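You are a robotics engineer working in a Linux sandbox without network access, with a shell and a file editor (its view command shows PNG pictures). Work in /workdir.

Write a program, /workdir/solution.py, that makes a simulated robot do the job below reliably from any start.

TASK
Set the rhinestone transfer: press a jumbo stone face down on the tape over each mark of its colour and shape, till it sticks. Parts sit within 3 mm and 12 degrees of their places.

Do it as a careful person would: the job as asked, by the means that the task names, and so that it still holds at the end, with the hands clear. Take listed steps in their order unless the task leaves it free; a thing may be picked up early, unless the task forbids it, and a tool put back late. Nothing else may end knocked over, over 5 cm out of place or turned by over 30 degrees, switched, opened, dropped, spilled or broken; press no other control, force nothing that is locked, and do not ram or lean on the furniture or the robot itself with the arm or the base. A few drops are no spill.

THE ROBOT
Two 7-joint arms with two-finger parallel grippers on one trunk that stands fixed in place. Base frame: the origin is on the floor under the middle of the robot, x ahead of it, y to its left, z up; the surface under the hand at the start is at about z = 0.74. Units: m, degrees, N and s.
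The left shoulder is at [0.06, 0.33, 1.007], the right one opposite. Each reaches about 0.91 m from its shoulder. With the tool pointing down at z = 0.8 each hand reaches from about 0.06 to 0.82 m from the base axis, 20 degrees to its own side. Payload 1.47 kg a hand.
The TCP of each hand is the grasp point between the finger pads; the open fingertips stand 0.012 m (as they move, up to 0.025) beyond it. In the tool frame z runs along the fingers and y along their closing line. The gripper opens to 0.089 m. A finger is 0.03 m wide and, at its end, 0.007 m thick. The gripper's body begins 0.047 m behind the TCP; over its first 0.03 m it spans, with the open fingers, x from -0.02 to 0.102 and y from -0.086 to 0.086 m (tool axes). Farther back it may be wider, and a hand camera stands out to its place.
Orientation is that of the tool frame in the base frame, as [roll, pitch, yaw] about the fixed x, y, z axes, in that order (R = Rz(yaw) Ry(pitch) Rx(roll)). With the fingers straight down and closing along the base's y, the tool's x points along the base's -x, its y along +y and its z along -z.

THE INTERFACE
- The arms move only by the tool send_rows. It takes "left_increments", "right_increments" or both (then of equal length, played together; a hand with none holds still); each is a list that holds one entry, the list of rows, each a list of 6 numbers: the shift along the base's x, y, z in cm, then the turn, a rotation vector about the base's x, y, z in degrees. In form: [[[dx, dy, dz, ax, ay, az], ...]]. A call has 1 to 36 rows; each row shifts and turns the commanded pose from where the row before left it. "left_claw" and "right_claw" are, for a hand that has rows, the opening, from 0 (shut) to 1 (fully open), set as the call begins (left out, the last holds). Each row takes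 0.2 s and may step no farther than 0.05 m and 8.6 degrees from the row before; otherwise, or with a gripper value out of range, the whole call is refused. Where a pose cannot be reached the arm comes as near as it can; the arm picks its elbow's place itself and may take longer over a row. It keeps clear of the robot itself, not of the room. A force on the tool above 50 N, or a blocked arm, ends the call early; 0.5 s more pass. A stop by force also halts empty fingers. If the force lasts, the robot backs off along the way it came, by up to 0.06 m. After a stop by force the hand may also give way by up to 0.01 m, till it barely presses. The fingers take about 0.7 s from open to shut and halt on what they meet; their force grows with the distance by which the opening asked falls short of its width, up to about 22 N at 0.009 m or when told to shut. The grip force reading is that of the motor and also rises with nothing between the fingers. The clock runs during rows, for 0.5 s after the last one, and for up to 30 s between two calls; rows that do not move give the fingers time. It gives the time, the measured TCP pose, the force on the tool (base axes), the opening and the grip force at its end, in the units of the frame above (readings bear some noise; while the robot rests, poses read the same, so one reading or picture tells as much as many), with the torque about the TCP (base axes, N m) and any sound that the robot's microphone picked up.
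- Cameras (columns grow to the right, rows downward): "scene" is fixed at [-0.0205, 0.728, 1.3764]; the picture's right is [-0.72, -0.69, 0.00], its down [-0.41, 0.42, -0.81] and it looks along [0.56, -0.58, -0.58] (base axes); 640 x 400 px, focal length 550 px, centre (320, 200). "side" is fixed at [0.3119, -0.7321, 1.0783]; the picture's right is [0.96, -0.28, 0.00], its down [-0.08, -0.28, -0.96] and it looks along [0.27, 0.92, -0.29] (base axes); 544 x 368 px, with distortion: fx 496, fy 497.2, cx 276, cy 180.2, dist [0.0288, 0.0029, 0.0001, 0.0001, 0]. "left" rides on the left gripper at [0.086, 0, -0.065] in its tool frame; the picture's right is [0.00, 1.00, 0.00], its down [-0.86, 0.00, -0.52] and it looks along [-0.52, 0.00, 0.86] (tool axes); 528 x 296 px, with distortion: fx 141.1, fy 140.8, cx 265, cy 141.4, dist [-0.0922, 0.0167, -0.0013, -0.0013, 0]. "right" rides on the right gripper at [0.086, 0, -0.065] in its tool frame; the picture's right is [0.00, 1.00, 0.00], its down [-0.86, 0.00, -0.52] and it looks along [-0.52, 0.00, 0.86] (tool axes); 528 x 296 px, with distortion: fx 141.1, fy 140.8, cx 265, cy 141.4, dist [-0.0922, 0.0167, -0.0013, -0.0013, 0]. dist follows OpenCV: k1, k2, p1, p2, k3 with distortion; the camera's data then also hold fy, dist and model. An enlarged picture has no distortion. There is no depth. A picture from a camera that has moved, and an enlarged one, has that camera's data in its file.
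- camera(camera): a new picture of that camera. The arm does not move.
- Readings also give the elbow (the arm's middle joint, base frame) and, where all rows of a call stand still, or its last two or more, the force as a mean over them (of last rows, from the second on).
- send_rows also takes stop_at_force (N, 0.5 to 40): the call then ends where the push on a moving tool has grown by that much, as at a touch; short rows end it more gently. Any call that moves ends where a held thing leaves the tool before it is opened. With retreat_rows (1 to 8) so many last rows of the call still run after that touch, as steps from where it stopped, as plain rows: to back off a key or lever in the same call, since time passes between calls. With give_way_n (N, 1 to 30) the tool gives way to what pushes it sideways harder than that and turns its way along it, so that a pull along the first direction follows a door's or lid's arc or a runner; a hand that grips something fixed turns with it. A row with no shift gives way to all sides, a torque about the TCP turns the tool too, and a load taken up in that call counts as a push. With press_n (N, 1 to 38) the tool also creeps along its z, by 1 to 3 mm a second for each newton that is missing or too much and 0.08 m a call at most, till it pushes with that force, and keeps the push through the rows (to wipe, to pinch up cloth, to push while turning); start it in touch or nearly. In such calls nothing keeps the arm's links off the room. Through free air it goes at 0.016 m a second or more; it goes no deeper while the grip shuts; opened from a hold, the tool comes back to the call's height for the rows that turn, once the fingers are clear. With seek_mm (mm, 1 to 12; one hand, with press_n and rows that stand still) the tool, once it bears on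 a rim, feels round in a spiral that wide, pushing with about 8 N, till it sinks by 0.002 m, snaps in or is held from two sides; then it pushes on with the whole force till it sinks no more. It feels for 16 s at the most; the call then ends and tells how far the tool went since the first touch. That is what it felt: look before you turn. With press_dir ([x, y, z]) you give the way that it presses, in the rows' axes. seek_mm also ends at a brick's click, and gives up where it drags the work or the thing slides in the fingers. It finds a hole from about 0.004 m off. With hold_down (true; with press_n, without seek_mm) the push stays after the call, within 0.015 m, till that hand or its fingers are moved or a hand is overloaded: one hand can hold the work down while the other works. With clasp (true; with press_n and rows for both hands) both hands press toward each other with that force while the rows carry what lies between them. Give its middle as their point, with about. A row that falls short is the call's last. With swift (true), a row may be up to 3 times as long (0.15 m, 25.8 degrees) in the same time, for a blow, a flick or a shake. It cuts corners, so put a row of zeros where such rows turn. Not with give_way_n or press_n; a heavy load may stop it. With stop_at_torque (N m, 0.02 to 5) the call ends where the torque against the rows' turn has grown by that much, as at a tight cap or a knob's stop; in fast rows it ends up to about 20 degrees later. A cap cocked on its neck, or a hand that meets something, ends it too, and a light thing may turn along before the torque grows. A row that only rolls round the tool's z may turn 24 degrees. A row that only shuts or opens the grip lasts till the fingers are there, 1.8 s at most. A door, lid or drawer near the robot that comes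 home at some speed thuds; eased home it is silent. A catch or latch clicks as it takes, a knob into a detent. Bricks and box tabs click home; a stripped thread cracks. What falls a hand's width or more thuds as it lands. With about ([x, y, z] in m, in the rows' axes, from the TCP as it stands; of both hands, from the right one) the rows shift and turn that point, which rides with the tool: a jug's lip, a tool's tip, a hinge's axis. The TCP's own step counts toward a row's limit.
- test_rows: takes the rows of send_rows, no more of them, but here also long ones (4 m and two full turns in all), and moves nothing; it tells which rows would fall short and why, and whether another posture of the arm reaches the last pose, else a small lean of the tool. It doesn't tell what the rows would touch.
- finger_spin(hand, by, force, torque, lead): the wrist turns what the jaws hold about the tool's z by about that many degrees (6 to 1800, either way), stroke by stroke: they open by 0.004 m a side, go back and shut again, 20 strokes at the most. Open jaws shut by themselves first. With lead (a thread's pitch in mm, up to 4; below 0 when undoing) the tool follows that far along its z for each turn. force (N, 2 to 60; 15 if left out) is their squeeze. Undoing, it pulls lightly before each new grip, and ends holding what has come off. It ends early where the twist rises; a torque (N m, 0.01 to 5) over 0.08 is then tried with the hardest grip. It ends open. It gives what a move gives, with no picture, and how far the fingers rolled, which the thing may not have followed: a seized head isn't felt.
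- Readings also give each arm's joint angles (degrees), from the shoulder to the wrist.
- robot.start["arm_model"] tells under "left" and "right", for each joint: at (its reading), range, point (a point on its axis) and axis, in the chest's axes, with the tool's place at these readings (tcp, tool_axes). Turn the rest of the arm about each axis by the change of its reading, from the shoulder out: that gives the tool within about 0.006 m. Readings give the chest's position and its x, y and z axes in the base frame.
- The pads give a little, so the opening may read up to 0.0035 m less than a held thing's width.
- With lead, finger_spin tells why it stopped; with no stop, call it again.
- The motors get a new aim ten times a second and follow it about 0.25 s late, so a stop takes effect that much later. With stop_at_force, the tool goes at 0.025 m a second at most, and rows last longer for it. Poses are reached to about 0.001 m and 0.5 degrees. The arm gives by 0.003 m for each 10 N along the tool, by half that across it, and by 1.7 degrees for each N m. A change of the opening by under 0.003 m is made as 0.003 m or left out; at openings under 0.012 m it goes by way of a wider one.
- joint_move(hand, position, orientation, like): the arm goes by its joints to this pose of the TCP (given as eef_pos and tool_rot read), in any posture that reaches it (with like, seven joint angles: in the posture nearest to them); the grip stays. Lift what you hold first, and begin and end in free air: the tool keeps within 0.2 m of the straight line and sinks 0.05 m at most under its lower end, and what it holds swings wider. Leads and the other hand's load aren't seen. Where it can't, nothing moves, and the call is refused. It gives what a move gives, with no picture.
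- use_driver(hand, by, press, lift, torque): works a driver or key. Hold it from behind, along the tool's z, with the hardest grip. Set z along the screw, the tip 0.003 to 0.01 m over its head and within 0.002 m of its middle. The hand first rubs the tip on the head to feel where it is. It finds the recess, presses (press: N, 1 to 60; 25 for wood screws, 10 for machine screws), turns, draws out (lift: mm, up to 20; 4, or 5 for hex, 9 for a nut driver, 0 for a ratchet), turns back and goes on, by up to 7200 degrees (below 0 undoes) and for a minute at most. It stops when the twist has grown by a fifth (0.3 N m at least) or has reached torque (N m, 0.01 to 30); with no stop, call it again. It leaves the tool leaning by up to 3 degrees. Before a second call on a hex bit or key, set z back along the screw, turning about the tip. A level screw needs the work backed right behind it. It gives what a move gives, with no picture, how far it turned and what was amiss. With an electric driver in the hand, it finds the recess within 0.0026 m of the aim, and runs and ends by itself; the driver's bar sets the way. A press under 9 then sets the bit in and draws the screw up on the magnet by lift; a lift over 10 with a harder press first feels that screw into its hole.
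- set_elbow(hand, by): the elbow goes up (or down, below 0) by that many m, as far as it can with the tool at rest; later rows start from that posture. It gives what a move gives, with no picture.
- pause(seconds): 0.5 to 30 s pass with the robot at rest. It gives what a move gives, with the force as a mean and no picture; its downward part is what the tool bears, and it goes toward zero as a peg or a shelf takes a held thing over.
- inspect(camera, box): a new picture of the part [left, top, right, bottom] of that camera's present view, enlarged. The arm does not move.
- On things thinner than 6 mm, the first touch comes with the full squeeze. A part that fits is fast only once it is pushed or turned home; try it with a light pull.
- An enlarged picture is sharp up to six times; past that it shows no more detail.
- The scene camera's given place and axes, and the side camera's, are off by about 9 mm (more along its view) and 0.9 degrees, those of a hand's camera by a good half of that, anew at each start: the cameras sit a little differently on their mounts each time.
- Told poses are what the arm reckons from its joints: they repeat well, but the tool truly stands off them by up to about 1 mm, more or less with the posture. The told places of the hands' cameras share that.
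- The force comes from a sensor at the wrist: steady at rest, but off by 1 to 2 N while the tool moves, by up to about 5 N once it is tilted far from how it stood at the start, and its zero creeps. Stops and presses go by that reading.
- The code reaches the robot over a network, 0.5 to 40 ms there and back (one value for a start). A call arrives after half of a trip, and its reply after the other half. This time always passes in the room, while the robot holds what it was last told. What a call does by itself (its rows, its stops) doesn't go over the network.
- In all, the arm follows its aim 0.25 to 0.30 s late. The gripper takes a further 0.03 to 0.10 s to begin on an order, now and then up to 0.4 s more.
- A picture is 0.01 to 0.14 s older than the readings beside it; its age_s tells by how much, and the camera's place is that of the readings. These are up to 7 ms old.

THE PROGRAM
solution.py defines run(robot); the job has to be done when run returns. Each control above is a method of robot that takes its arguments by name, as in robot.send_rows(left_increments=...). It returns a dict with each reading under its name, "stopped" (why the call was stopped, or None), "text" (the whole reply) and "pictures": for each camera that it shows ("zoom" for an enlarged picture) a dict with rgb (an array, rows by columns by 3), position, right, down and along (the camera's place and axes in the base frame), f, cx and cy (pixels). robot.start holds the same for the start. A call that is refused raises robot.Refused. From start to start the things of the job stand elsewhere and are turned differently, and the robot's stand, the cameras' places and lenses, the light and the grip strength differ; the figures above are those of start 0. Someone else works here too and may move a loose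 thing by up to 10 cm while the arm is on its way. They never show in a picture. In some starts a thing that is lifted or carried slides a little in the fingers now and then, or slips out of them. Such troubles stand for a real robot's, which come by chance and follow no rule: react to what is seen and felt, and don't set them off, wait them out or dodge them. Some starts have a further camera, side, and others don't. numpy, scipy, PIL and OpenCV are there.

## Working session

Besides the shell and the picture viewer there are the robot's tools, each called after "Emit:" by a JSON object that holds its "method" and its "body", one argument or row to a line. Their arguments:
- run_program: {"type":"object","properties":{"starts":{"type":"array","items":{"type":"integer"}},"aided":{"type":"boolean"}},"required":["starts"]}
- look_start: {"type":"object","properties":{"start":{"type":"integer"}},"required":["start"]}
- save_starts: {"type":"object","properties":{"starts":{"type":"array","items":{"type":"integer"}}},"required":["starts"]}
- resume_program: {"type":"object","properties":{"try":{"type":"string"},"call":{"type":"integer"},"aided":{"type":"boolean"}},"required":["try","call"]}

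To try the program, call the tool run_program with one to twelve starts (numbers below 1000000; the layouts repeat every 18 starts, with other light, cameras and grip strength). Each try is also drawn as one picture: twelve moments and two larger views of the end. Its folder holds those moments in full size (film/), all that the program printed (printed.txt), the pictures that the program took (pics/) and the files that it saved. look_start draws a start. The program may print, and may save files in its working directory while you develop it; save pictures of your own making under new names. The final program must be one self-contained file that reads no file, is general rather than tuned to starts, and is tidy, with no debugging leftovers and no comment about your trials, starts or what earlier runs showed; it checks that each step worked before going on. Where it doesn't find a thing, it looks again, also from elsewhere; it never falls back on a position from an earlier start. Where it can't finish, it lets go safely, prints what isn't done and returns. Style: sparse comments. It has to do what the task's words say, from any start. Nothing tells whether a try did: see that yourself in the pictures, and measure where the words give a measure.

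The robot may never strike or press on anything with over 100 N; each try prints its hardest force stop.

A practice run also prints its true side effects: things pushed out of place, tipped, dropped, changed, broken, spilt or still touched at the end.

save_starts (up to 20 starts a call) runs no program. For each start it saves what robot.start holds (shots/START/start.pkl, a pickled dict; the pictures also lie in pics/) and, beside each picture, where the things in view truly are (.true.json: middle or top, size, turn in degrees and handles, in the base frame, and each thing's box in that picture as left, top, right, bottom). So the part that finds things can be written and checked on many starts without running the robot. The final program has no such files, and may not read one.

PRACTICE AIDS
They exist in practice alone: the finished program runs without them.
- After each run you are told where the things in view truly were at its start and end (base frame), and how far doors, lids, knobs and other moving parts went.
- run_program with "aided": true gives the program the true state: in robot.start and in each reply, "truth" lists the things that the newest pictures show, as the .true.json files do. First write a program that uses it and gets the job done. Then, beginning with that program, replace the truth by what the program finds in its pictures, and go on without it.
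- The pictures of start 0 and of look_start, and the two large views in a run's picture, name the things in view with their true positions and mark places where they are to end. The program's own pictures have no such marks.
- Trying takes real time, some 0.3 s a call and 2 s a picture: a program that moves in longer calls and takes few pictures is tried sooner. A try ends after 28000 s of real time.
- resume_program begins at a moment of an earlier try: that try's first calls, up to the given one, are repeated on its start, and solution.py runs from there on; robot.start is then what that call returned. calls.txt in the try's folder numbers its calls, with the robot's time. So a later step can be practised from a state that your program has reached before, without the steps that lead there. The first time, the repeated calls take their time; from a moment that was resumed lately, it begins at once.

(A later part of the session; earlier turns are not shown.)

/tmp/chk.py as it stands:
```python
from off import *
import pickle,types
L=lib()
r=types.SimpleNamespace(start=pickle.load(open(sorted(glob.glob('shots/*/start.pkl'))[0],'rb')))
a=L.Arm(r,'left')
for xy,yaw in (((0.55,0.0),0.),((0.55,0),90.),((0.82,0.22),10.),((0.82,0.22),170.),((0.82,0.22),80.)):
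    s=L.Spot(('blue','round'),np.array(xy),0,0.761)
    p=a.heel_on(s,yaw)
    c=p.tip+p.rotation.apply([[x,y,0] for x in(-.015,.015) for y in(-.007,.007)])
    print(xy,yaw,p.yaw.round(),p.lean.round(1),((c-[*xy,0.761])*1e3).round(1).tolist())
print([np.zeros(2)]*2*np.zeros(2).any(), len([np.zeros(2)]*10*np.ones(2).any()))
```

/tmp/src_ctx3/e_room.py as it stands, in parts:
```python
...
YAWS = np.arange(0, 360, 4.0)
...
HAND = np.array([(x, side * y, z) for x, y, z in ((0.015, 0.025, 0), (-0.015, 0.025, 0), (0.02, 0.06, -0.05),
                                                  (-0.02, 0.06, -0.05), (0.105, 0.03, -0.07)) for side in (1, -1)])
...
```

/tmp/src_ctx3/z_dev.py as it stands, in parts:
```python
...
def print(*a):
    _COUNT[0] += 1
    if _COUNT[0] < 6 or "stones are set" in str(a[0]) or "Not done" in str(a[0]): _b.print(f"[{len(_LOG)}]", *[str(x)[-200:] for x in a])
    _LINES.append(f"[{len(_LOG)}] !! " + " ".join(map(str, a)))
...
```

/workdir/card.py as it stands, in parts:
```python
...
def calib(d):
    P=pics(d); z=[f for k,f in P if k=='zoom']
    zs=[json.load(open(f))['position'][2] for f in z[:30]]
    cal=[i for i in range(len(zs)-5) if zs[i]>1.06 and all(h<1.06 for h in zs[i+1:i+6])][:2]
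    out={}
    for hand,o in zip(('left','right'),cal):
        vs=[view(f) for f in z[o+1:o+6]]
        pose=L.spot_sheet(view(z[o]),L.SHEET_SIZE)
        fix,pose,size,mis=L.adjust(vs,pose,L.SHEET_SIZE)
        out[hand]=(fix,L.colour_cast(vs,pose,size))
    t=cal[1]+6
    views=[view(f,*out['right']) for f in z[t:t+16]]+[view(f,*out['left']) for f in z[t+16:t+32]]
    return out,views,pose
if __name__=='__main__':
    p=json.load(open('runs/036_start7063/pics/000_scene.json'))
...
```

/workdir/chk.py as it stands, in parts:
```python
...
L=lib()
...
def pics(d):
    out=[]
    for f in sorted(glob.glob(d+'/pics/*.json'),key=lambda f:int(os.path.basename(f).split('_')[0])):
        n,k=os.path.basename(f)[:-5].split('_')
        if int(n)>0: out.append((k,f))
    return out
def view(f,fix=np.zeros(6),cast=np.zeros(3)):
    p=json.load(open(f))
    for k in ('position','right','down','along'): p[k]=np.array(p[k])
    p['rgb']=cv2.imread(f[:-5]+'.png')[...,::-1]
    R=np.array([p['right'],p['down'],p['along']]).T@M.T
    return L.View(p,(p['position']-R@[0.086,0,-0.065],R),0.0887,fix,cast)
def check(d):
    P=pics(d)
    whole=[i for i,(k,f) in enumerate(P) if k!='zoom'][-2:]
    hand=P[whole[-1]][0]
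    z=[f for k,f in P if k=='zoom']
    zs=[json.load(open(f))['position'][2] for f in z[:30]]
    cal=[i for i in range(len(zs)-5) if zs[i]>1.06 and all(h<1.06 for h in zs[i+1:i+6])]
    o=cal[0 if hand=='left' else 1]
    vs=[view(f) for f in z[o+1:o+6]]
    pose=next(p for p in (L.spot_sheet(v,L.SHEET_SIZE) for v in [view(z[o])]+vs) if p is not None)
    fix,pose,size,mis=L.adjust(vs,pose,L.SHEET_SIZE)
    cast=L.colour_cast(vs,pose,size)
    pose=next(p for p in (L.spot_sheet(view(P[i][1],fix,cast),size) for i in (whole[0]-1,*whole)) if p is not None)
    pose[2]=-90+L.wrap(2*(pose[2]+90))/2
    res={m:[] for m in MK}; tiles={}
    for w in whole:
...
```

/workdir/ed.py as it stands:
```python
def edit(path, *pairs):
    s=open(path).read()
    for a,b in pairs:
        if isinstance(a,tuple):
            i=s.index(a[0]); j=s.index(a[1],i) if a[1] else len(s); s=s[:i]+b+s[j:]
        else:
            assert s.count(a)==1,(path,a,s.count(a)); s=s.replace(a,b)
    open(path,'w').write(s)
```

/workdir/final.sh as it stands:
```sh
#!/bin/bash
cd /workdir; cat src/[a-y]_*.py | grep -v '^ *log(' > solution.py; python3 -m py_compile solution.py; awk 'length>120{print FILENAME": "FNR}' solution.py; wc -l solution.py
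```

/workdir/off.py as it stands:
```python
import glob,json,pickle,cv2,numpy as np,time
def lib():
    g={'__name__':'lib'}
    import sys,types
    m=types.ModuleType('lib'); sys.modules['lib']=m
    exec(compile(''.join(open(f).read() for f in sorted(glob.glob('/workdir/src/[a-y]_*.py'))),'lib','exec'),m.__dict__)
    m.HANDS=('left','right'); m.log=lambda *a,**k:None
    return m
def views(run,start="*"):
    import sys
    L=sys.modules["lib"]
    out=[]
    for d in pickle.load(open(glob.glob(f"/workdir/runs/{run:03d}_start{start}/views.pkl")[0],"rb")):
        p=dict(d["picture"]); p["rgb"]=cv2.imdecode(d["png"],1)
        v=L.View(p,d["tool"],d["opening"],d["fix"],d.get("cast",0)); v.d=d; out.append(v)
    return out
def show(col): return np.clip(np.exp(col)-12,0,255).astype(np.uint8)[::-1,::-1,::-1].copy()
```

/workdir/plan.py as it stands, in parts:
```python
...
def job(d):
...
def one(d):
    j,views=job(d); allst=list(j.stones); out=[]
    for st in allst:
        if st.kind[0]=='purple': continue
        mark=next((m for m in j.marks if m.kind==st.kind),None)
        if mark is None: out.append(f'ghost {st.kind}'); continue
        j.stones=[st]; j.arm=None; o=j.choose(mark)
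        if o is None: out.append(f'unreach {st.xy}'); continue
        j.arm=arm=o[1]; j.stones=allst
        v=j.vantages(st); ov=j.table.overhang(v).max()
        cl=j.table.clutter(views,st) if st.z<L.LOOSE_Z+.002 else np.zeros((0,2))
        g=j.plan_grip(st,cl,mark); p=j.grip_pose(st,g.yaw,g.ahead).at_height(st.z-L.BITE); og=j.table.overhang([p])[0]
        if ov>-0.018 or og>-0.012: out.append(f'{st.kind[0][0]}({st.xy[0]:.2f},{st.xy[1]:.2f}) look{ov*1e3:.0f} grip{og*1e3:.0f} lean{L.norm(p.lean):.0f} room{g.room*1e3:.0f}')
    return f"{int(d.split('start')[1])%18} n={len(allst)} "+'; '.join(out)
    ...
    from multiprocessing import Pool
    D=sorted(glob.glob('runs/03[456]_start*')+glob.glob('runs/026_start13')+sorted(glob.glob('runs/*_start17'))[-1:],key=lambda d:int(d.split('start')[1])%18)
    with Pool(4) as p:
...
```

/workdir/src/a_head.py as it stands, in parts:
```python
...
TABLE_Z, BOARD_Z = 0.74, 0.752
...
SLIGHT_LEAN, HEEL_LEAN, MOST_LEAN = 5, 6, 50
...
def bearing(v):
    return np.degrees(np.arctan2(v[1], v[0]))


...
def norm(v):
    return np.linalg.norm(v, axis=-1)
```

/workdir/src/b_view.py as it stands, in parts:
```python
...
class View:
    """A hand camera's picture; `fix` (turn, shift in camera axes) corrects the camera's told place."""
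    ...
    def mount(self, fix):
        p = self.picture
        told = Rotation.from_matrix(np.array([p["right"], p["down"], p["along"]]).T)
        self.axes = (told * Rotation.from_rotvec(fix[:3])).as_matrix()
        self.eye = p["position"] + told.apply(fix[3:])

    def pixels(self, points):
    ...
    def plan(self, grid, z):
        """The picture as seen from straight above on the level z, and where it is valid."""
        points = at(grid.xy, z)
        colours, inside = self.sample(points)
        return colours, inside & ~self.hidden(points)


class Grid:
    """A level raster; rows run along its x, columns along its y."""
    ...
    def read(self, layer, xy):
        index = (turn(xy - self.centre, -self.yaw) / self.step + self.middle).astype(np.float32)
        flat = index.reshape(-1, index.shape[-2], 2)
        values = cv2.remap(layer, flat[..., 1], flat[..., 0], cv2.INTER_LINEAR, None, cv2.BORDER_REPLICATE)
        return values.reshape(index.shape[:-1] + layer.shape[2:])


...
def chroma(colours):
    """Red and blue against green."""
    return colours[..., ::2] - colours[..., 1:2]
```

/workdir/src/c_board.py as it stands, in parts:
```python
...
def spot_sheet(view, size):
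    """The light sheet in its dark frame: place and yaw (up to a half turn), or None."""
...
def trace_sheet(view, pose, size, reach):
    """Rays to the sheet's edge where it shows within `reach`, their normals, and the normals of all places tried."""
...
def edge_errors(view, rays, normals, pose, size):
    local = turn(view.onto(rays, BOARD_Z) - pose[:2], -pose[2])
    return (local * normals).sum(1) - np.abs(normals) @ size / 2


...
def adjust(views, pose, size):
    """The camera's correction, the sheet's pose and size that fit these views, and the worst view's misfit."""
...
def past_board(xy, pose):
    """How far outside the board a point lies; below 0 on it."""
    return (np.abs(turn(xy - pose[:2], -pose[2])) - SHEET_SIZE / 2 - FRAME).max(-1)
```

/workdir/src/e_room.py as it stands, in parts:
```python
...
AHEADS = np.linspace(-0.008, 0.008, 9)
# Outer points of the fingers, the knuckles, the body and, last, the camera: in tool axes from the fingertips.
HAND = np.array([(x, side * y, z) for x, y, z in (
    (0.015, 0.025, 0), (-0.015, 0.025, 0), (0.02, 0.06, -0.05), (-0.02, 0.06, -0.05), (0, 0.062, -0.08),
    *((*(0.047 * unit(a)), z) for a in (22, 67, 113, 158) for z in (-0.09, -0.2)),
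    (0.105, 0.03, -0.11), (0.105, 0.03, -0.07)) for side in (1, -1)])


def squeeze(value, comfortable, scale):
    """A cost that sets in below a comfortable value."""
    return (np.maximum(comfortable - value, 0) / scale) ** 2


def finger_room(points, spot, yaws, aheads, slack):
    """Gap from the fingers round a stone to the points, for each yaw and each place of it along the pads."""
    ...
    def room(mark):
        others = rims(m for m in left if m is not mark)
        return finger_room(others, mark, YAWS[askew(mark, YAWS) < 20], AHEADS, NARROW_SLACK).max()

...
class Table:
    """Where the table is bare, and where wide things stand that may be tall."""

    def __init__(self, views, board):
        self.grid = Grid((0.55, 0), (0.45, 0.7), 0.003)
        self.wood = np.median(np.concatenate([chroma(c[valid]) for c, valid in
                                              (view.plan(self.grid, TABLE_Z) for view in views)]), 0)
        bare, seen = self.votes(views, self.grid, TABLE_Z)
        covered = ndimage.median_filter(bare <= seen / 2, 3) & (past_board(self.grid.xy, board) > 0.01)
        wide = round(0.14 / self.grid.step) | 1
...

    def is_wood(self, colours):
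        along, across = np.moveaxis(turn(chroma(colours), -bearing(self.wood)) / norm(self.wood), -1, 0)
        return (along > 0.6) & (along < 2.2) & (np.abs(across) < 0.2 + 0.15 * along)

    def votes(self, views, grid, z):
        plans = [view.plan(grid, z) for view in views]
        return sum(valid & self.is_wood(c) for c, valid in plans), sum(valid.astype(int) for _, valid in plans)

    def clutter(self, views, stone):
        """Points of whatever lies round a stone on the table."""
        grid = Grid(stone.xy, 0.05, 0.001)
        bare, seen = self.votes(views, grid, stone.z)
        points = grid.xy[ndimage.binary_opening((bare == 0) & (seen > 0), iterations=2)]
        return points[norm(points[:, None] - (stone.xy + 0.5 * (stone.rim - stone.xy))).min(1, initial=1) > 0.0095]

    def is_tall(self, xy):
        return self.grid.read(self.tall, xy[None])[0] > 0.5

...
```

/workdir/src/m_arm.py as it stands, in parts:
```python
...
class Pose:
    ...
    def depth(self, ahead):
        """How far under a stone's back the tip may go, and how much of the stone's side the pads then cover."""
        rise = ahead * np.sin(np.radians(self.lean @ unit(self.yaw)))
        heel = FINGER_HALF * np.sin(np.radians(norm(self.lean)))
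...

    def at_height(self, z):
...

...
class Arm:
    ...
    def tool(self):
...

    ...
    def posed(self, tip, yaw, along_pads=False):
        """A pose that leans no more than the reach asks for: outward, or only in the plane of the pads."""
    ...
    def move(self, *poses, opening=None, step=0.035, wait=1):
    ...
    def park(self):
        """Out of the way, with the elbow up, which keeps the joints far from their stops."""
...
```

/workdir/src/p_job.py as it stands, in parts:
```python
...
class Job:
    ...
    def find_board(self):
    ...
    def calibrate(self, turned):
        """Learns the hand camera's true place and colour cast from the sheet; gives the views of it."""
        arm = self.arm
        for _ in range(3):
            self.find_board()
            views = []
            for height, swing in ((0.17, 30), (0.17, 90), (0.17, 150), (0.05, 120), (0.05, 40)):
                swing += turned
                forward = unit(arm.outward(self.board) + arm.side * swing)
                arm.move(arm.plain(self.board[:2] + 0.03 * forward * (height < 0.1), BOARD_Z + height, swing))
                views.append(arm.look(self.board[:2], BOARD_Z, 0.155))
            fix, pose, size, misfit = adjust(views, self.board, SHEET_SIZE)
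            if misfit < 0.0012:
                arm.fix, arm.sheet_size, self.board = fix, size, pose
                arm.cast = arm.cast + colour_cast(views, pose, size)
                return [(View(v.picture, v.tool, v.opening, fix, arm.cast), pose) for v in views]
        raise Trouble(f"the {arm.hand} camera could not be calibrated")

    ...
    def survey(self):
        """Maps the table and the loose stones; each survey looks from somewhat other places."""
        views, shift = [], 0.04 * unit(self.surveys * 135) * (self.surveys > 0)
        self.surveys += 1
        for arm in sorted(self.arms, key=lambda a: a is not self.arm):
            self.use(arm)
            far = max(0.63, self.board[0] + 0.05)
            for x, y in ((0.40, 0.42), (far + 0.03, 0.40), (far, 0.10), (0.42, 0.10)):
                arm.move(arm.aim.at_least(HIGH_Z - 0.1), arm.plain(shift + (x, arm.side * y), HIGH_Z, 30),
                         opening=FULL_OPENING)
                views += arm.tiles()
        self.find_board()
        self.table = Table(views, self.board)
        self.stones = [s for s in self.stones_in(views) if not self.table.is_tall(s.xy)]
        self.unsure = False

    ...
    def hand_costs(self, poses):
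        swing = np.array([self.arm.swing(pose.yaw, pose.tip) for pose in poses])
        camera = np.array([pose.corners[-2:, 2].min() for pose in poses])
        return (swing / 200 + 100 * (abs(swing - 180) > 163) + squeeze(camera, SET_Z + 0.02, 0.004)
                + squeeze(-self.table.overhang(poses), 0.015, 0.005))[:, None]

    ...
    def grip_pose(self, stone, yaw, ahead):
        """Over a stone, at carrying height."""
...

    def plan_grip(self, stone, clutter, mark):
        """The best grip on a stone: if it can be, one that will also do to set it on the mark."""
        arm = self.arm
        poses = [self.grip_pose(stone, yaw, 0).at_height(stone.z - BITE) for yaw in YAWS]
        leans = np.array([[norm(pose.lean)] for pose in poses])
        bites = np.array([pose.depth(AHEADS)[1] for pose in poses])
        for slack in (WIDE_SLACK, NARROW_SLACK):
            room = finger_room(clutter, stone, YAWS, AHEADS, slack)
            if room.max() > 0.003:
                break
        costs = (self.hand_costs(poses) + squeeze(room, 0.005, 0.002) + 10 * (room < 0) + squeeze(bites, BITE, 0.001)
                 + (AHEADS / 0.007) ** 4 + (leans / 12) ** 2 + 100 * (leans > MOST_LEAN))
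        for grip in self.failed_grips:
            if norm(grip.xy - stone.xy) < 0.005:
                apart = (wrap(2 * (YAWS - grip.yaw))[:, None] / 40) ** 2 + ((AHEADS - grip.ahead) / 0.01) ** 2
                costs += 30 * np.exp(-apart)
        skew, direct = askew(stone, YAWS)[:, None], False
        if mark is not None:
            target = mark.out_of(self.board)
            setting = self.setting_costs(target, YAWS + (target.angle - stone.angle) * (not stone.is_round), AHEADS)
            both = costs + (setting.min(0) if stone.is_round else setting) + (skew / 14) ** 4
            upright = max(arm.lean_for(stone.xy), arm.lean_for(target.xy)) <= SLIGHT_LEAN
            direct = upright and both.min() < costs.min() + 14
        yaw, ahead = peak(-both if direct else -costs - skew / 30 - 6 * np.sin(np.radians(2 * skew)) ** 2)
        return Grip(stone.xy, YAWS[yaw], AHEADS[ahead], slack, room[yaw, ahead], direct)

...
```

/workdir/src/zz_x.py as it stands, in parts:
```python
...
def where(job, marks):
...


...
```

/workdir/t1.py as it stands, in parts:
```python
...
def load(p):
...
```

View /workdir/v/m1.png

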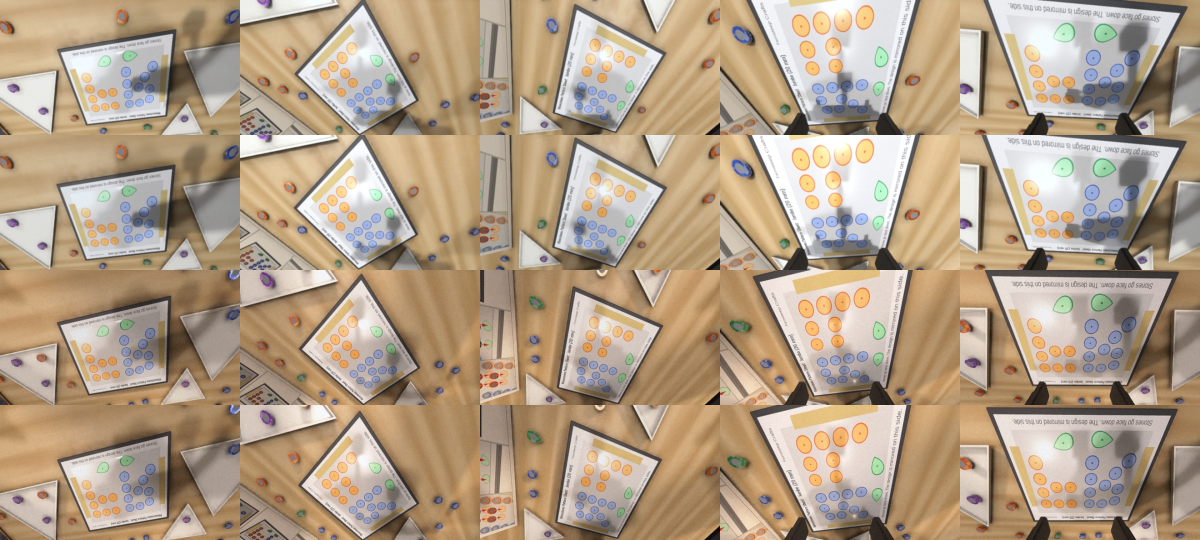

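```bash
cd /workdir && cat > t10.py <<'E'
from card import *
np.set_printoptions(precision=1,suppress=True,linewidth=150)
def sets(d):
    P=pics(d); z=[f for k,f in P if k=='zoom']
    zs=[json.load(open(f))['position'][2] for f in z[:30]]
    return [(z[i],z[i+1:i+6]) for i in range(len(zs)-5) if zs[i]>1.06 and all(h<1.06 for h in zs[i+1:i+6])]
if __name__=='__main__':
  for d in sorted(glob.glob('runs/03[5-9]_start*')):
    for f0,fs in sets(d):
        vs=[view(f) for f in fs]
        pose=L.spot_sheet(view(f0),L.SHEET_SIZE)
        fix,pose,size,mis=L.adjust(vs,pose,L.SHEET_SIZE)
        out=[]
        for v in vs:
            r,n,tr=L.trace_sheet(v,pose,size,0.004); e=L.edge_errors(v,r,n,pose,size)*1e3
            out.append(np.percentile(abs(e),70))
        print(d[14:].ljust(6),'yaw %.1f'%pose[2],'size',size*1e3,'fix',np.r_[np.degrees(fix[:3]),fix[3:]*1e3],'res',np.array(out))
E
python t10.py
```

```text
110    yaw 89.7 size [226. 186.] fix [ 0.2  0.   0.  -3.1 -0.9  3.3] res [0.2 0.2 0.2 0.2 0.2]
110    yaw 90.2 size [226.7 186.7] fix [-0.2 -0.1 -0.2 -0.2  0.9  3.2] res [0.2 0.2 0.2 0.2 0. ]
16     yaw 90.7 size [226.6 186.6] fix [-0.   0.7 -0.8  2.8 -5.1 -4.4] res [0.2 0.  0.2 0.  0. ]
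16     yaw 90.3 size [225.7 185.8] fix [-0.1  0.4 -0.3 -3.2  5.4  3. ] res [0.2 0.2 0.2 0.  0. ]
1008   yaw 90.3 size [226.8 186.8] fix [-0.4  0.4 -0.7 -0.7 -1.3 -7.5] res [0.2 0.2 0.2 0.2 0. ]
1008   yaw 89.9 size [225.8 186. ] fix [  0.2  -0.5  -0.5   1.5   3.  -11.4] res [0.2 0.2 0.2 0.2 0.2]
10090  yaw 89.8 size [226.2 186.2] fix [ 0.3 -0.1  0.2  0.   1.9 11.6] res [0.2 0.2 0.2 0.2 0.2]
10090  yaw 90.5 size [227.  187.1] fix [ 0.3 -0.1 -0.1  2.1 -0.9 -6.8] res [0.2 0.2 0.2 0.2 0. ]
2017   yaw 91.1 size [227.4 187.2] fix [-0.1  0.5 -0.9 -4.  -1.6  5.9] res [0.2 0.2 0.2 1.4 0. ]
2017   yaw 90.1 size [228.3 187.8] fix [-0.1 -0.  -0.  -2.5 -1.3  4.9] res [0.2 0.2 0.2 0.6 0.2]
2017   yaw 90.5 size [226.2 186.3] fix [ 0.   0.4  0.1  1.7 -0.2 -3.5] res [0.2 0.2 0.2 0.2 0.2]
3027   yaw 89.8 size [227.2 187. ] fix [ 0.2 -0.2  0.1  7.3  0.5 13.7] res [0.2 0.2 0.2 0.2 0.2]
3027   yaw 89.9 size [226.9 186.8] fix [  0.2  -0.   -0.    5.1   4.8 -13.2] res [0.2 0.2 0.2 0.2 0.2]
4036   yaw 90.1 size [226.2 186.1] fix [ 0.1  0.1 -0.   0.2 -2.4 -4.1] res [0.2 0.2 0.2 1.4 0.2]
4036   yaw 91.6 size [227.2 186.7] fix [ 0.2  0.9 -1.2 -2.  -2.4 -4.7] res [0.2 0.6 0.2 0.4 0.2]
4036   yaw 89.5 size [226.9 186.9] fix [0.1 0.  0.7 7.2 1.1 3.7] res [0.2 0.2 0.2 0.2 0.2]
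5045   yaw 90.2 size [226.3 186.4] fix [-0.2 -1.2 -0.7 -0.   2.8  7.7] res [0.2 0.2 0.2 0.2 0.2]
5045   yaw 90.2 size [225.8 185.8] fix [ 0.4  0.7  0.1 -1.7  2.2 -1.9] res [0.2 0.2 0.2 0.  0. ]
6054   yaw 90.2 size [226.3 186.2] fix [ 0.   0.5  0.1  3.1  2.5 -6.4] res [0.2 0.2 0.2 0.2 0.2]
6054   yaw 89.9 size [225.9 185.9] fix [-0.3 -0.7  0.1  2.4  1.4 -6.2] res [0.2 0.2 0.2 0.  0. ]
7063   yaw 178.2 size [226.1 186.1] fix [ 0.6 -0.   0.1 -0.2  0.9  8.1] res [0.2 0.2 0.2 0.  0. ]
7063   yaw 178.3 size [226.8 186.7] fix [ 0.1 -0.1 -0.8  1.1  3.2 10.5] res [0.2 0.2 0.2 0.2 0.2]
8072   yaw 90.4 size [226.9 186.9] fix [-0.1  0.6  0.2  2.1  0.6 -2.4] res [0.2 0.2 0.2 0.1 0. ]
8072   yaw 90.3 size [226.6 186.7] fix [-0.   0.1  0.1 -0.5  1.5  3.7] res [0.2 0.2 0.2 0.2 0. ]
9081   yaw 89.6 size [226.5 186.6] fix [ 0.3  0.3 -0.1 -2.5 -2.7 -4.2] res [0.2 0.2 0.2 0.  0. ]
9081   yaw 89.6 size [226.2 186.2] fix [ -0.1  -0.1  -0.3   2.9  -2.6 -14.8] res [0.2 0.2 0.2 0.2 0. ]
```

```bash
cd /workdir && cat > t11.py <<'E'
from t10 import *
np.set_printoptions(precision=2,suppress=True,linewidth=150)
for s in ('2017','4036','5045','110'):
    d=glob.glob('runs/03[5-9]_start'+s)[0]
    C=[l.split() for l in open(d+'/calls.txt')][:34]
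    print(s,' '.join(c[1]+c[3][0] for c in C if len(c)>3))
    for f0,fs in sets(d)[:-1]:
        print('  ',[ (np.round(np.degrees(view(f).tool[1][:2,2]),2).tolist(), round(float(view(f).tool[0][2]-0.025),4)) for f in fs])
E
python t11.py
```

```text
2017 3.0s 4.6j 7.4s 9.4j 13.2s 13.2i 14.9s 14.9i 17.3s 17.3i 19.7s 19.7i 21.3s 21.3i 24.3s 24.3i 26.7s 26.7i 28.2s 28.2i 30.6s 30.6i 33.0s 33.0i 34.6s 34.6i 37.6s 37.7i 42.6s 46.2s 46.2i 47.6s 47.7i 50.0s
   [([0.0, 0.03], 0.9204), ([0.01, 0.28], 0.9213), ([-0.12, 0.02], 0.9217), ([-0.14, 0.02], 0.8013), ([-0.16, -0.03], 0.8016)]
   [([-0.31, 0.01], 0.9212), ([-0.17, -0.01], 0.9218), ([-0.02, 0.05], 0.921), ([-0.11, 0.12], 0.802), ([-0.0, -0.05], 0.8011)]
4036 3.0s 4.3j 12.1s 13.8s 17.5s 17.6i 19.4s 19.4i 21.8s 21.8i 24.1s 24.1i 25.7s 25.7i 28.6s 28.6i 31.1s 31.1i 32.5s 32.5i 34.9s 34.9i 37.2s 37.2i 38.8s 38.8i 41.7s 41.7i 46.9s 50.0s 50.0i 51.5s 51.5i 53.8s
   [([-0.08, 0.15], 0.9208), ([0.03, 0.11], 0.9211), ([-0.03, 0.07], 0.9219), ([-0.04, -0.11], 0.8007), ([0.03, -0.18], 0.8015)]
   [([-0.08, -0.18], 0.9217), ([0.08, -0.21], 0.9222), ([0.09, -0.12], 0.9216), ([0.01, 0.24], 0.8015), ([0.14, 0.03], 0.8021)]
5045 2.9s 4.3j 6.9s 8.9j 12.7s 12.7i 14.2s 14.2i 16.5s 16.5i 18.9s 18.9i 20.5s 20.5i 23.5s 23.5i 28.2s 31.6s 31.6i 33.1s 33.1i 35.5s 35.5i 37.8s 37.8i 39.4s 39.4i 42.4s 42.4i 48.1s 48.1i 48.1i 48.1i 48.1i
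   [([-0.01, -0.16], 0.9212), ([0.06, -0.14], 0.9219), ([-0.31, 0.06], 0.9215), ([-0.33, 0.17], 0.8015), ([-0.16, -0.01], 0.8017)]
110 2.4s 3.7j 6.5s 8.4j 12.2s 12.2i 13.8s 13.8i 16.2s 16.2i 18.6s 18.6i 20.1s 20.1i 23.1s 23.1i 27.9s 31.3s 31.3i 32.7s 32.7i 35.1s 35.1i 37.4s 37.4i 39.0s 39.0i 42.0s 42.0i 47.4s 47.4i 47.4i 47.4i 47.5i
   [([-0.07, -0.05], 0.921), ([-0.24, 0.14], 0.9213), ([-0.14, 0.13], 0.9216), ([-0.13, 0.11], 0.8015), ([0.04, 0.17], 0.8013)]
```

```bash
cd /workdir && cat > t11.py <<'E'
from t10 import *
np.set_printoptions(precision=1,suppress=True,linewidth=170)
T=[]
for s in ('2017','4036'):
    d=glob.glob('runs/03[5-9]_start'+s)[0]
    for f0,fs in sets(d)[:-1]:
        vs=[view(f) for f in fs]
        pose=L.spot_sheet(view(f0),L.SHEET_SIZE)
        fix,pose,size,mis=L.adjust(vs[:3]+vs[4:],pose,L.SHEET_SIZE)
        print(s,'yaw %.1f'%pose[2],'size',size*1e3,'fix',np.r_[np.degrees(fix[:3]),fix[3:]*1e3],round(mis*1e3,1))
        v=vs[3]; v.mount(fix)
        r,n,tr=L.trace_sheet(v,pose,size,0.004); e=L.edge_errors(v,r,n,pose,size)*1e3
        for k in ([1,0],[0,1],[-1,0],[0,-1]):
            if (n==k).all(1).any(): print('  ',k,e[(n==k).all(1)][::2])
E
python t11.py
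```

```text
2017 yaw 91.1 size [227.4 187.1] fix [-0.1  0.5 -0.9 -4.3 -1.5  5.9] 0.3
   [0, 1] [-1.6 -1.4 -1.4 -1.2 -1.2 -1.2 -1.  -1.  -1. ]
   [0, -1] [1.8 1.8 1.6 1.6 1.4 1.2 1.2 1.2 1. ]
2017 yaw 90.2 size [228.2 187.7] fix [-0.1  0.1 -0.1 -2.9 -1.3  5. ] 0.2
   [0, 1] [-0.8 -0.6 -0.6 -0.6 -0.4 -0.4 -0.2 -0.2 -0.2]
   [0, -1] [1.2 1.2 1.2 1.  1.  1.  0.8 0.8 0.6]
4036 yaw 90.2 size [225.6 185.8] fix [ 0.2  0.2 -0.1 -0.3 -2.4 -3.6] 0.3
   [0, 1] [-0.6 -0.6 -0.6 -0.6 -0.6 -0.4 -0.6 -0.4 -0.4 -0.4]
   [-1, 0] [-0.8]
   [0, -1] [-1.4 -1.6 -1.4 -1.6 -1.6 -1.4 -1.4 -1.4 -1.4]
4036 yaw 91.4 size [226.6 186.5] fix [ 0.1  0.9 -1.1 -2.3 -2.7 -4.2] 0.7
   [0, 1] [-1.  -1.  -0.8 -0.6 -0.6 -0.6 -0.8 -0.6 -0.4 -0.2]
   [-1, 0] [-1.]
   [0, -1] [-0.4 -0.6 -0.4 -0.6 -0.4 -0.6 -0.6 -0.6 -0.6]
```

```bash
cd /workdir && python - <<'E'
from ed import edit
edit('src/p_job.py',
("""        for _ in range(3):
            self.find_board()
            views = []""","""        for retry in range(4):
            self.find_board()
            views = []"""),
("swing += turned\n","swing += turned + 10 * retry\n"),
("if misfit < 0.0012:","if misfit < 0.002:"))
edit('card.py',("and all(h<1.06 for h in zs[i+1:i+6])][:2]","and all(h<1.06 for h in zs[i+1:i+6])][-2:]"))
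edit('chk.py',("o=cal[0 if hand=='left' else 1]","o=cal[-2 if hand=='left' else -1]"))
E
rm v/cache_036_start2017.pkl v/cache_036_start4036.pkl; python chk.py 36,2017 36,4036
cat > t11.py <<'E'
from plan import *
d,x,y=glob.glob('runs/03[4-9]_start'+sys.argv[1])[0],float(sys.argv[2]),float(sys.argv[3])
j,views=job(d); st=min(j.stones,key=lambda s:L.norm(s.xy-(x,y))); j.arm=j.arms[0]; print(st.xy,st.angle)
cl=j.table.clutter(views,st)
poses=[j.grip_pose(st,y,0).at_height(st.z-L.BITE) for y in L.YAWS]
hc=j.hand_costs(poses)[:,0]; room=L.finger_room(cl,st,L.YAWS,L.AHEADS,L.WIDE_SLACK).max(1)
for k in range(0,90,2):
    p=poses[k]; c=p.corners; o=j.table.grid.read(j.table.inward,(c[:,:2]-(c[:,2:]-0.74)*[.45,0])[None])[0]
    if L.norm(p.lean)<51: print(int(L.YAWS[k]),'lean %.0f over %.0f'%(L.norm(p.lean),o.max()*1e3),L.HAND[o.argmax()].round(2),'hc %.0f room %.0f bite %.1f'%(hc[k],room[k]*1e3,p.depth(L.AHEADS)[1].max()*1e3))
E
python t11.py 10090 0.86 0.2
```

```text
036_start2017 max off 1.6 mean 0.8 drops off [0.4 1.3] turned [[1, 1], [-2, -2]] odd []
036_start4036 max off 1.4 mean 0.7 drops off [1.2 0.7] turned [[-1, -1], [1, 1]] odd []
[0.8633117  0.19617871] -7.577991481992987
0 lean 23 over 20 [-0.02 -0.06 -0.05] hc 160 room 0 bite 5.3
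8 lean 25 over 25 [ 0.02 -0.06 -0.05] hc 84 room -1 bite 5.0
16 lean 27 over 31 [ 0.02 -0.06 -0.05] hc 116 room -1 bite 4.8
24 lean 30 over 34 [ 0.   -0.06 -0.08] hc 149 room -0 bite 4.5
32 lean 36 over 35 [ 0.   -0.06 -0.08] hc 214 room 0 bite 3.9
40 lean 46 over 41 [ 0.   -0.06 -0.08] hc 387 room -2 bite 3.0
72 lean 51 over 83 [ 0.1  -0.03 -0.07] hc 733 room -4 bite 2.6
80 lean 51 over 97 [ 0.1  -0.03 -0.11] hc 852 room -4 bite 2.6
120 lean 49 over -15 [ 0.1   0.03 -0.07] hc 1 room 4 bite 2.7
128 lean 37 over 16 [ 0.1   0.03 -0.07] hc 38 room 5 bite 3.8
136 lean 31 over 23 [ 0.1   0.03 -0.07] hc 57 room 5 bite 4.4
144 lean 27 over 21 [ 0.1   0.03 -0.07] hc 53 room 6 bite 4.8
152 lean 25 over 17 [ 0.1   0.03 -0.07] hc 42 room 7 bite 5.0
160 lean 24 over 17 [ 0.02  0.06 -0.05] hc 41 room 5 bite 5.2
168 lean 23 over 21 [ 0.02  0.06 -0.05] hc 52 room 2 bite 5.3
176 lean 23 over 20 [ 0.02  0.06 -0.05] hc 51 room 1 bite 5.3
184 lean 24 over 22 [-0.02  0.06 -0.05] hc 54 room 1 bite 5.2
192 lean 26 over 28 [-0.02  0.06 -0.05] hc 76 room -0 bite 4.9
200 lean 28 over 31 [ 0.    0.06 -0.08] hc 86 room -1 bite 4.7
208 lean 33 over 35 [ 0.    0.06 -0.08] hc 100 room 0 bite 4.2
216 lean 40 over 38 [ 0.    0.06 -0.08] hc 111 room -1 bite 3.5
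304 lean 41 over -16 [-0.02 -0.02  0.  ] hc 181 room 4 bite 3.4
312 lean 34 over -11 [-0.02 -0.06 -0.05] hc 93 room 5 bite 4.1
320 lean 29 over -3 [-0.02 -0.06 -0.05] hc 54 room 5 bite 4.6
328 lean 26 over 7 [-0.02 -0.06 -0.05] hc 47 room 6 bite 4.9
336 lean 24 over 13 [-0.02 -0.06 -0.05] hc 151 room 5 bite 5.2
344 lean 23 over 19 [-0.02 -0.06 -0.05] hc 161 room 3 bite 5.3
352 lean 23 over 21 [-0.02 -0.06 -0.05] hc 165 room 3 bite 5.3
```

```bash
cd /workdir && cat > src/zz_hand.py <<'E'

def run(robot):
    import pickle
    job=Job(robot); arm=job.arms[0]; job.arms[1].park(); arm.park()
    sc=robot.start['pictures']['scene']; out=[]
    tip=np.array([0.5,0.25,0.82])
    view=bearing(tip[:2]-np.array(sc['position'])[:2])
    for yaw,op in ((view+180,0.03),(view+180,0.0),(view+90,0.03)):
        arm.move(arm.posed(tip,yaw),opening=op,wait=6)
        o,R=arm.tool
        v=View(sc,arm.tool,op,np.zeros(6),np.zeros(3))
        c=v.pixels(tip+[0,0,0.1]); s=sc['f']/norm(tip-sc['position'])*0.15
        box=[int(max(c[0]-s*1.2,0)),int(max(c[1]-s,0)),int(c[0]+s*1.2),int(c[1]+s)]
        out.append((robot.inspect(camera='scene',box=box)['pictures']['zoom'],arm.tool,arm.opening))
    pickle.dump(out,open('hand.pkl','wb'))
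E
cat build.sh; ./build.sh src/zz_hand.py; python -c "
import json;p=json.load(open('shots/7/pics/000_scene.json'));print(p)"
```

```text
#!/bin/bash
# build.sh [extra files]: concatenates the parts into solution.py
cd /workdir; cat src/[a-y]_*.py "$@" > solution.py; python3 -m py_compile solution.py
{'position': [0.149, 0.7316, 1.4858], 'right': [-0.8958, -0.4444, 0.0], 'down': [-0.2974, 0.5995, -0.743], 'along': [0.3302, -0.6656, -0.6693], 'f': 531.3, 'cx': 320.0, 'cy': 200.0, 'age_s': 0.083}
```

Emit:
{"method": "run_program", "body": {
  "starts": [7],
  "aided": true
}}

```text
start 7: the program ran to its end; ended at 19 s after 10 calls; force stops 0; side effects: none; picture: runs/037_start7/film.png
truly, at the start (base frame, m): pattern board middle [0.489, -0.032, 0.746], turned -2.0 degrees; jumbo orange stone middle [0.727, -0.128, 0.744], turned -176.0 degrees; jumbo orange stone middle [0.476, -0.161, 0.744], turned 91.0 degrees; jumbo orange stone middle [0.726, -0.358, 0.744], turned -175.0 degrees; jumbo orange stone middle [0.363, -0.189, 0.744], turned -170.0 degrees; jumbo orange stone middle [0.646, -0.138, 0.744], turned -52.0 degrees; jumbo orange stone middle [0.626, -0.28, 0.748], turned -48.0 degrees; jumbo orange stone middle [0.63, -0.184, 0.744], turned 139.0 degrees; jumbo orange stone middle [0.716, -0.267, 0.744], turned 2.0 degrees; jumbo blue stone middle [0.401, 0.102, 0.744], turned -111.0 degrees; jumbo blue stone middle [0.589, 0.365, 0.744], turned -173.0 degrees; jumbo blue stone middle [0.522, 0.405, 0.744], turned -84.0 degrees; jumbo blue stone middle [0.339, 0.129, 0.744], turned 152.0 degrees; jumbo blue stone middle [0.664, 0.02, 0.744], turned 82.0 degrees; jumbo blue stone middle [0.527, 0.203, 0.748], turned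 83.0 degrees; jumbo blue stone middle [0.728, -0.078, 0.744], turned -109.0 degrees
truly, at the end (base frame, m): pattern board middle [0.489, -0.032, 0.746], turned -2.0 degrees; jumbo orange stone middle [0.727, -0.128, 0.744], turned -176.0 degrees; jumbo orange stone middle [0.476, -0.161, 0.744], turned 91.0 degrees; jumbo orange stone middle [0.726, -0.358, 0.744], turned -175.0 degrees; jumbo orange stone middle [0.363, -0.189, 0.744], turned -170.0 degrees; jumbo orange stone middle [0.646, -0.138, 0.744], turned -52.0 degrees; jumbo orange stone middle [0.626, -0.28, 0.748], turned -48.0 degrees; jumbo orange stone middle [0.63, -0.184, 0.744], turned 139.0 degrees; jumbo orange stone middle [0.716, -0.267, 0.744], turned 2.0 degrees; jumbo blue stone middle [0.401, 0.102, 0.744], turned -111.0 degrees; jumbo blue stone middle [0.589, 0.365, 0.744], turned -173.0 degrees; jumbo blue stone middle [0.522, 0.405, 0.744], turned -84.0 degrees; jumbo blue stone middle [0.339, 0.129, 0.744], turned 152.0 degrees; jumbo blue stone middle [0.664, 0.02, 0.744], turned 82.0 degrees; jumbo blue stone middle [0.527, 0.203, 0.748], turned 83.0 degrees; jumbo blue stone middle [0.728, -0.078, 0.744], turned -109.0 degrees
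```

```bash
cd /workdir && ./final.sh && cat > t12.py <<'E'
import pickle,cv2,numpy as np
from off import lib
L=lib(); T=[]
for p,(o,R),op in pickle.load(open('runs/037_start7/hand.pkl','rb')):
    v=L.View(p,(o,R),op,np.zeros(6),np.zeros(3)); tip=o+R[:,2]*L.TIP
    im=p['rgb'][...,::-1].copy(); H,W=im.shape[:2]; s=520/H; im=cv2.resize(im,None,fx=s,fy=s,interpolation=cv2.INTER_CUBIC)
    for q in v.pixels(tip+L.HAND@R.T): cv2.circle(im,tuple(np.round(q*s).astype(int)),3,(0,0,255),-1)
    cv2.circle(im,tuple(np.round(v.pixels(tip)*s).astype(int)),3,(0,255,0),-1)
    c=im.shape[1]//2; T.append(im[:,c-210:c+210]); print(op,p['rgb'].shape)
cv2.imwrite('v/m1.png',np.hstack(T))
E
python t12.py
```

```text
1237 solution.py
0.03 (400, 640, 3)
0.0 (400, 640, 3)
0.03 (400, 640, 3)
```

View /workdir/v/m1.png

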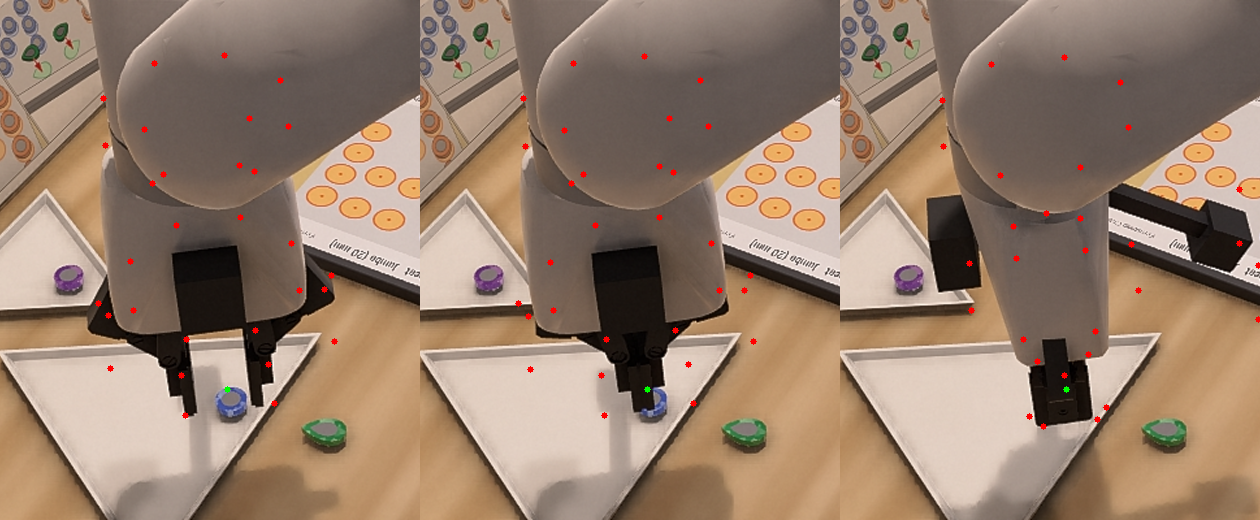

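```bash
cd /workdir && python - <<'E'
from ed import edit
edit('src/e_room.py',
(("# Outer points of the fingers","\n\n\ndef squeeze"),'''# Outer points of the fingers, the knuckles, the body and, last, the camera: in tool axes from the fingertips.
HAND = np.array([(x, side * y, z) for x, y, z in (
    (0.015, 0.024, 0), (-0.015, 0.024, 0), (0.015, 0.032, -0.045), (-0.015, 0.032, -0.045), (0, 0.068, -0.08),
    (0.02, 0.052, -0.07), (-0.02, 0.052, -0.07), (0.035, 0.05, -0.14), (-0.035, 0.05, -0.14), (-0.068, 0.02, -0.11),
    (0.05, 0.025, -0.22), (0, 0.055, -0.22), (-0.05, 0.025, -0.22), (0.06, 0.01, -0.13), (0.117, 0.02, -0.11),
    (0.105, 0.02, -0.072)) for side in (1, -1)])'''))
edit('src/p_job.py',("100 * (abs(swing - 180) > 163)","1000 * (abs(swing - 180) > 163)"),("100 * (leans > MOST_LEAN)","1000 * (leans > MOST_LEAN)"))
s=open('plan.py').read()
s=s.replace("+sorted(glob.glob('runs/*_start17'))[-1:]","").replace("out.append(f'ghost {st.kind}'); ","").replace("Pool(4)","Pool(2)").replace("ov>-0.018 or og>-0.012","ov>-0.015 or og>-0.012 or L.norm(p.lean)>28")
open('plan.py','w').write(s)
E
python t11.py 10090 0.86 0.2 | sed -n '1,3p;11,19p'; python plan.py
```

```text
[0.8633117  0.19617871] -7.577991481992987
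0 lean 23 over 18 [ 0.   -0.07 -0.08] hc 1052 room 0 bite 5.3
8 lean 25 over 26 [ 0.   -0.07 -0.08] hc 84 room -1 bite 5.0
128 lean 37 over 10 [ 0.1   0.02 -0.07] hc 26 room 5 bite 3.8
136 lean 31 over 14 [ 0.1   0.02 -0.07] hc 34 room 5 bite 4.4
144 lean 27 over 12 [ 0.1   0.02 -0.07] hc 31 room 6 bite 4.8
152 lean 25 over 8 [ 0.1   0.02 -0.07] hc 22 room 7 bite 5.0
160 lean 24 over 3 [ 0.02  0.05 -0.07] hc 14 room 5 bite 5.2
168 lean 23 over 8 [ 0.02  0.05 -0.07] hc 22 room 2 bite 5.3
176 lean 23 over 13 [ 0.    0.07 -0.08] hc 32 room 1 bite 5.3
184 lean 24 over 23 [ 0.    0.07 -0.08] hc 58 room 1 bite 5.2
192 lean 26 over 31 [ 0.    0.07 -0.08] hc 86 room -0 bite 4.9
0 n=23 b(0.82,0.32) look-21 grip-10 lean14 room20
1 n=24 o(0.70,-0.41) look-17 grip7 lean0 room20
2 n=24 o(0.67,-0.39) look-17 grip-8 lean0 room20
3 n=23 b(0.46,0.41) look-24 grip-11 lean0 room20; o(0.59,-0.35) look-18 grip5 lean0 room6; b(0.83,0.20) look-20 grip-8 lean20 room12
4 n=35 o(0.56,-0.46) look-18 grip18 lean0 room6; g(0.57,0.31) look-17 grip-1 lean0 room20; g(0.57,0.32) look-20 grip8 lean0 room20
5 n=24 o(0.67,-0.41) look-17 grip12 lean0 room18; b(0.86,0.16) look-22 grip-7 lean27 room20
6 n=24 o(0.65,-0.29) look-21 grip-3 lean0 room20; o(0.73,-0.29) look-22 grip-9 lean0 room20; b(0.84,0.26) look-19 grip-7 lean18 room20
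7 n=23 b(0.52,0.40) look-24 grip-5 lean0 room20; o(0.73,-0.36) look-19 grip6 lean0 room20
8 n=25 b(0.52,0.46) look-24 grip-5 lean0 room20; o(0.63,-0.31) look-20 grip10 lean0 room20
9 n=24 g(0.80,0.14) look-23 grip-10 lean14 room10
10 n=23 b(0.61,0.42) look-17 grip5 lean0 room20; o(0.57,-0.34) look-23 grip6 lean0 room2; b(0.80,0.18) look-24 grip-10 lean17 room2; g(0.86,0.20) look-20 grip7 lean26 room5
11 n=24 o(0.65,-0.31) look-18 grip12 lean0 room17
12 n=25 o(0.57,-0.41) look-17 grip14 lean0 room6; o(0.76,-0.35) look-12 grip-12 lean0 room20
13 n=23 b(0.71,0.41) look-23 grip-4 lean0 room20; g(0.90,0.25) look-59 grip-57 lean35 room20
14 n=24 o(0.75,-0.38) look-13 grip-28 lean0 room20
15 n=24 o(0.59,-0.36) look-20 grip10 lean0 room13
16 n=24 o(0.65,-0.40) look-17 grip5 lean0 room12
```

```bash
cd /workdir && python - <<'E'
from ed import edit
edit('src/e_room.py',
(('    """Where the table is bare, and where','    def is_wood'),'''    """Where the table is bare, and where wide things are: the light ones are standing cards, the dark ones low."""

    def __init__(self, views, board):
        self.grid = Grid((0.55, 0), (0.45, 0.7), 0.003)
        plans = [view.plan(self.grid, TABLE_Z) for view in views]
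        self.wood = np.median(np.concatenate([chroma(c[valid]) for c, valid in plans]), 0)
        bare, seen = self.votes(views, self.grid, TABLE_Z)
        covered = ndimage.median_filter(bare <= seen / 2, 3) & (past_board(self.grid.xy, board) > 0.01)
        self.free = ndimage.distance_transform_edt(~covered) * self.grid.step
        span = round(0.14 / self.grid.step) | 1
        solid = ndimage.median_filter(covered, 9, mode="nearest")
        cores = ndimage.uniform_filter(np.float32(solid), span, mode="nearest") > 0.96
        wide = ndimage.grey_closing(ndimage.maximum_filter(cores, span) & solid, 13)
        lightest = np.max([np.where(valid, c[..., 2], 0) for c, valid in plans], 0)
        light = ndimage.median_filter(lightest > np.median(lightest[~covered]) - 0.25, 15) | (seen == 0)
        cards = wide & light & (self.grid.xy[..., 0] > board[0])
        self.in_wide, self.in_cards = (
            np.float32(ndimage.distance_transform_edt(m) - ndimage.distance_transform_edt(~m)) * self.grid.step
            for m in (wide, cards))

'''),
(("    def is_tall(self, xy):",None),'''    def on_wide_thing(self, xy):
        return self.grid.read(self.in_wide, xy[None])[0] > 0

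    def overhang(self, poses):
        """How far the hand reaches into a wide thing. A card's front slopes back, but its sides are upright."""
        corners = np.array([pose.corners for pose in poses])
        xy, height = corners[..., :2], corners[..., 2] - TABLE_Z
        low = np.minimum(self.grid.read(self.in_wide, xy), 0.04 - height)
        return np.maximum(self.grid.read(self.in_cards, xy - height[..., None] * [0.45, 0]), low).max(1)
'''))
edit('src/p_job.py',("self.table.is_tall(s.xy)","self.table.on_wide_thing(s.xy)"))
s=open('plan.py').read().replace('is_tall','on_wide_thing'); open('plan.py','w').write(s)
E
cat > t13.py <<'E'
from plan import *
def tile(d):
    views,board=survey(d); tb=L.Table(views,board); g=tb.grid
    pl=[v.plan(g,0.74) for v in views]
    im=sum(c*va[...,None] for c,va in pl)/(sum(va[...,None] for c,va in pl)+1e-9)
    im=np.clip(np.exp(im)-12,0,255).astype(np.uint8)[...,::-1].copy()
    im[abs(tb.in_wide)<0.004]=(0,255,0); im[tb.in_cards>0]//=2; im[tb.in_cards>0,2]+=110
    im=cv2.resize(im[::-1,::-1][:-30],(310,180),interpolation=cv2.INTER_AREA); cv2.putText(im,d.split('start')[1],(2,174),0,0.5,(0,255,255),1); return im
if __name__=='__main__':
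    from multiprocessing import Pool
    D=sorted(glob.glob('runs/03[456]_start*'),key=lambda d:int(d.split('start')[1])%18) if len(sys.argv)<2 else sorted(glob.glob(sys.argv[1]))
    with Pool(2) as p: T=p.map(tile,D)
    while len(T)%4: T.append(T[0]*0)
    cv2.imwrite('v/m1.png',np.vstack([np.hstack(T[i:i+4]) for i in range(0,len(T),4)]))
E
python t13.py
```

```text
(no output)
```

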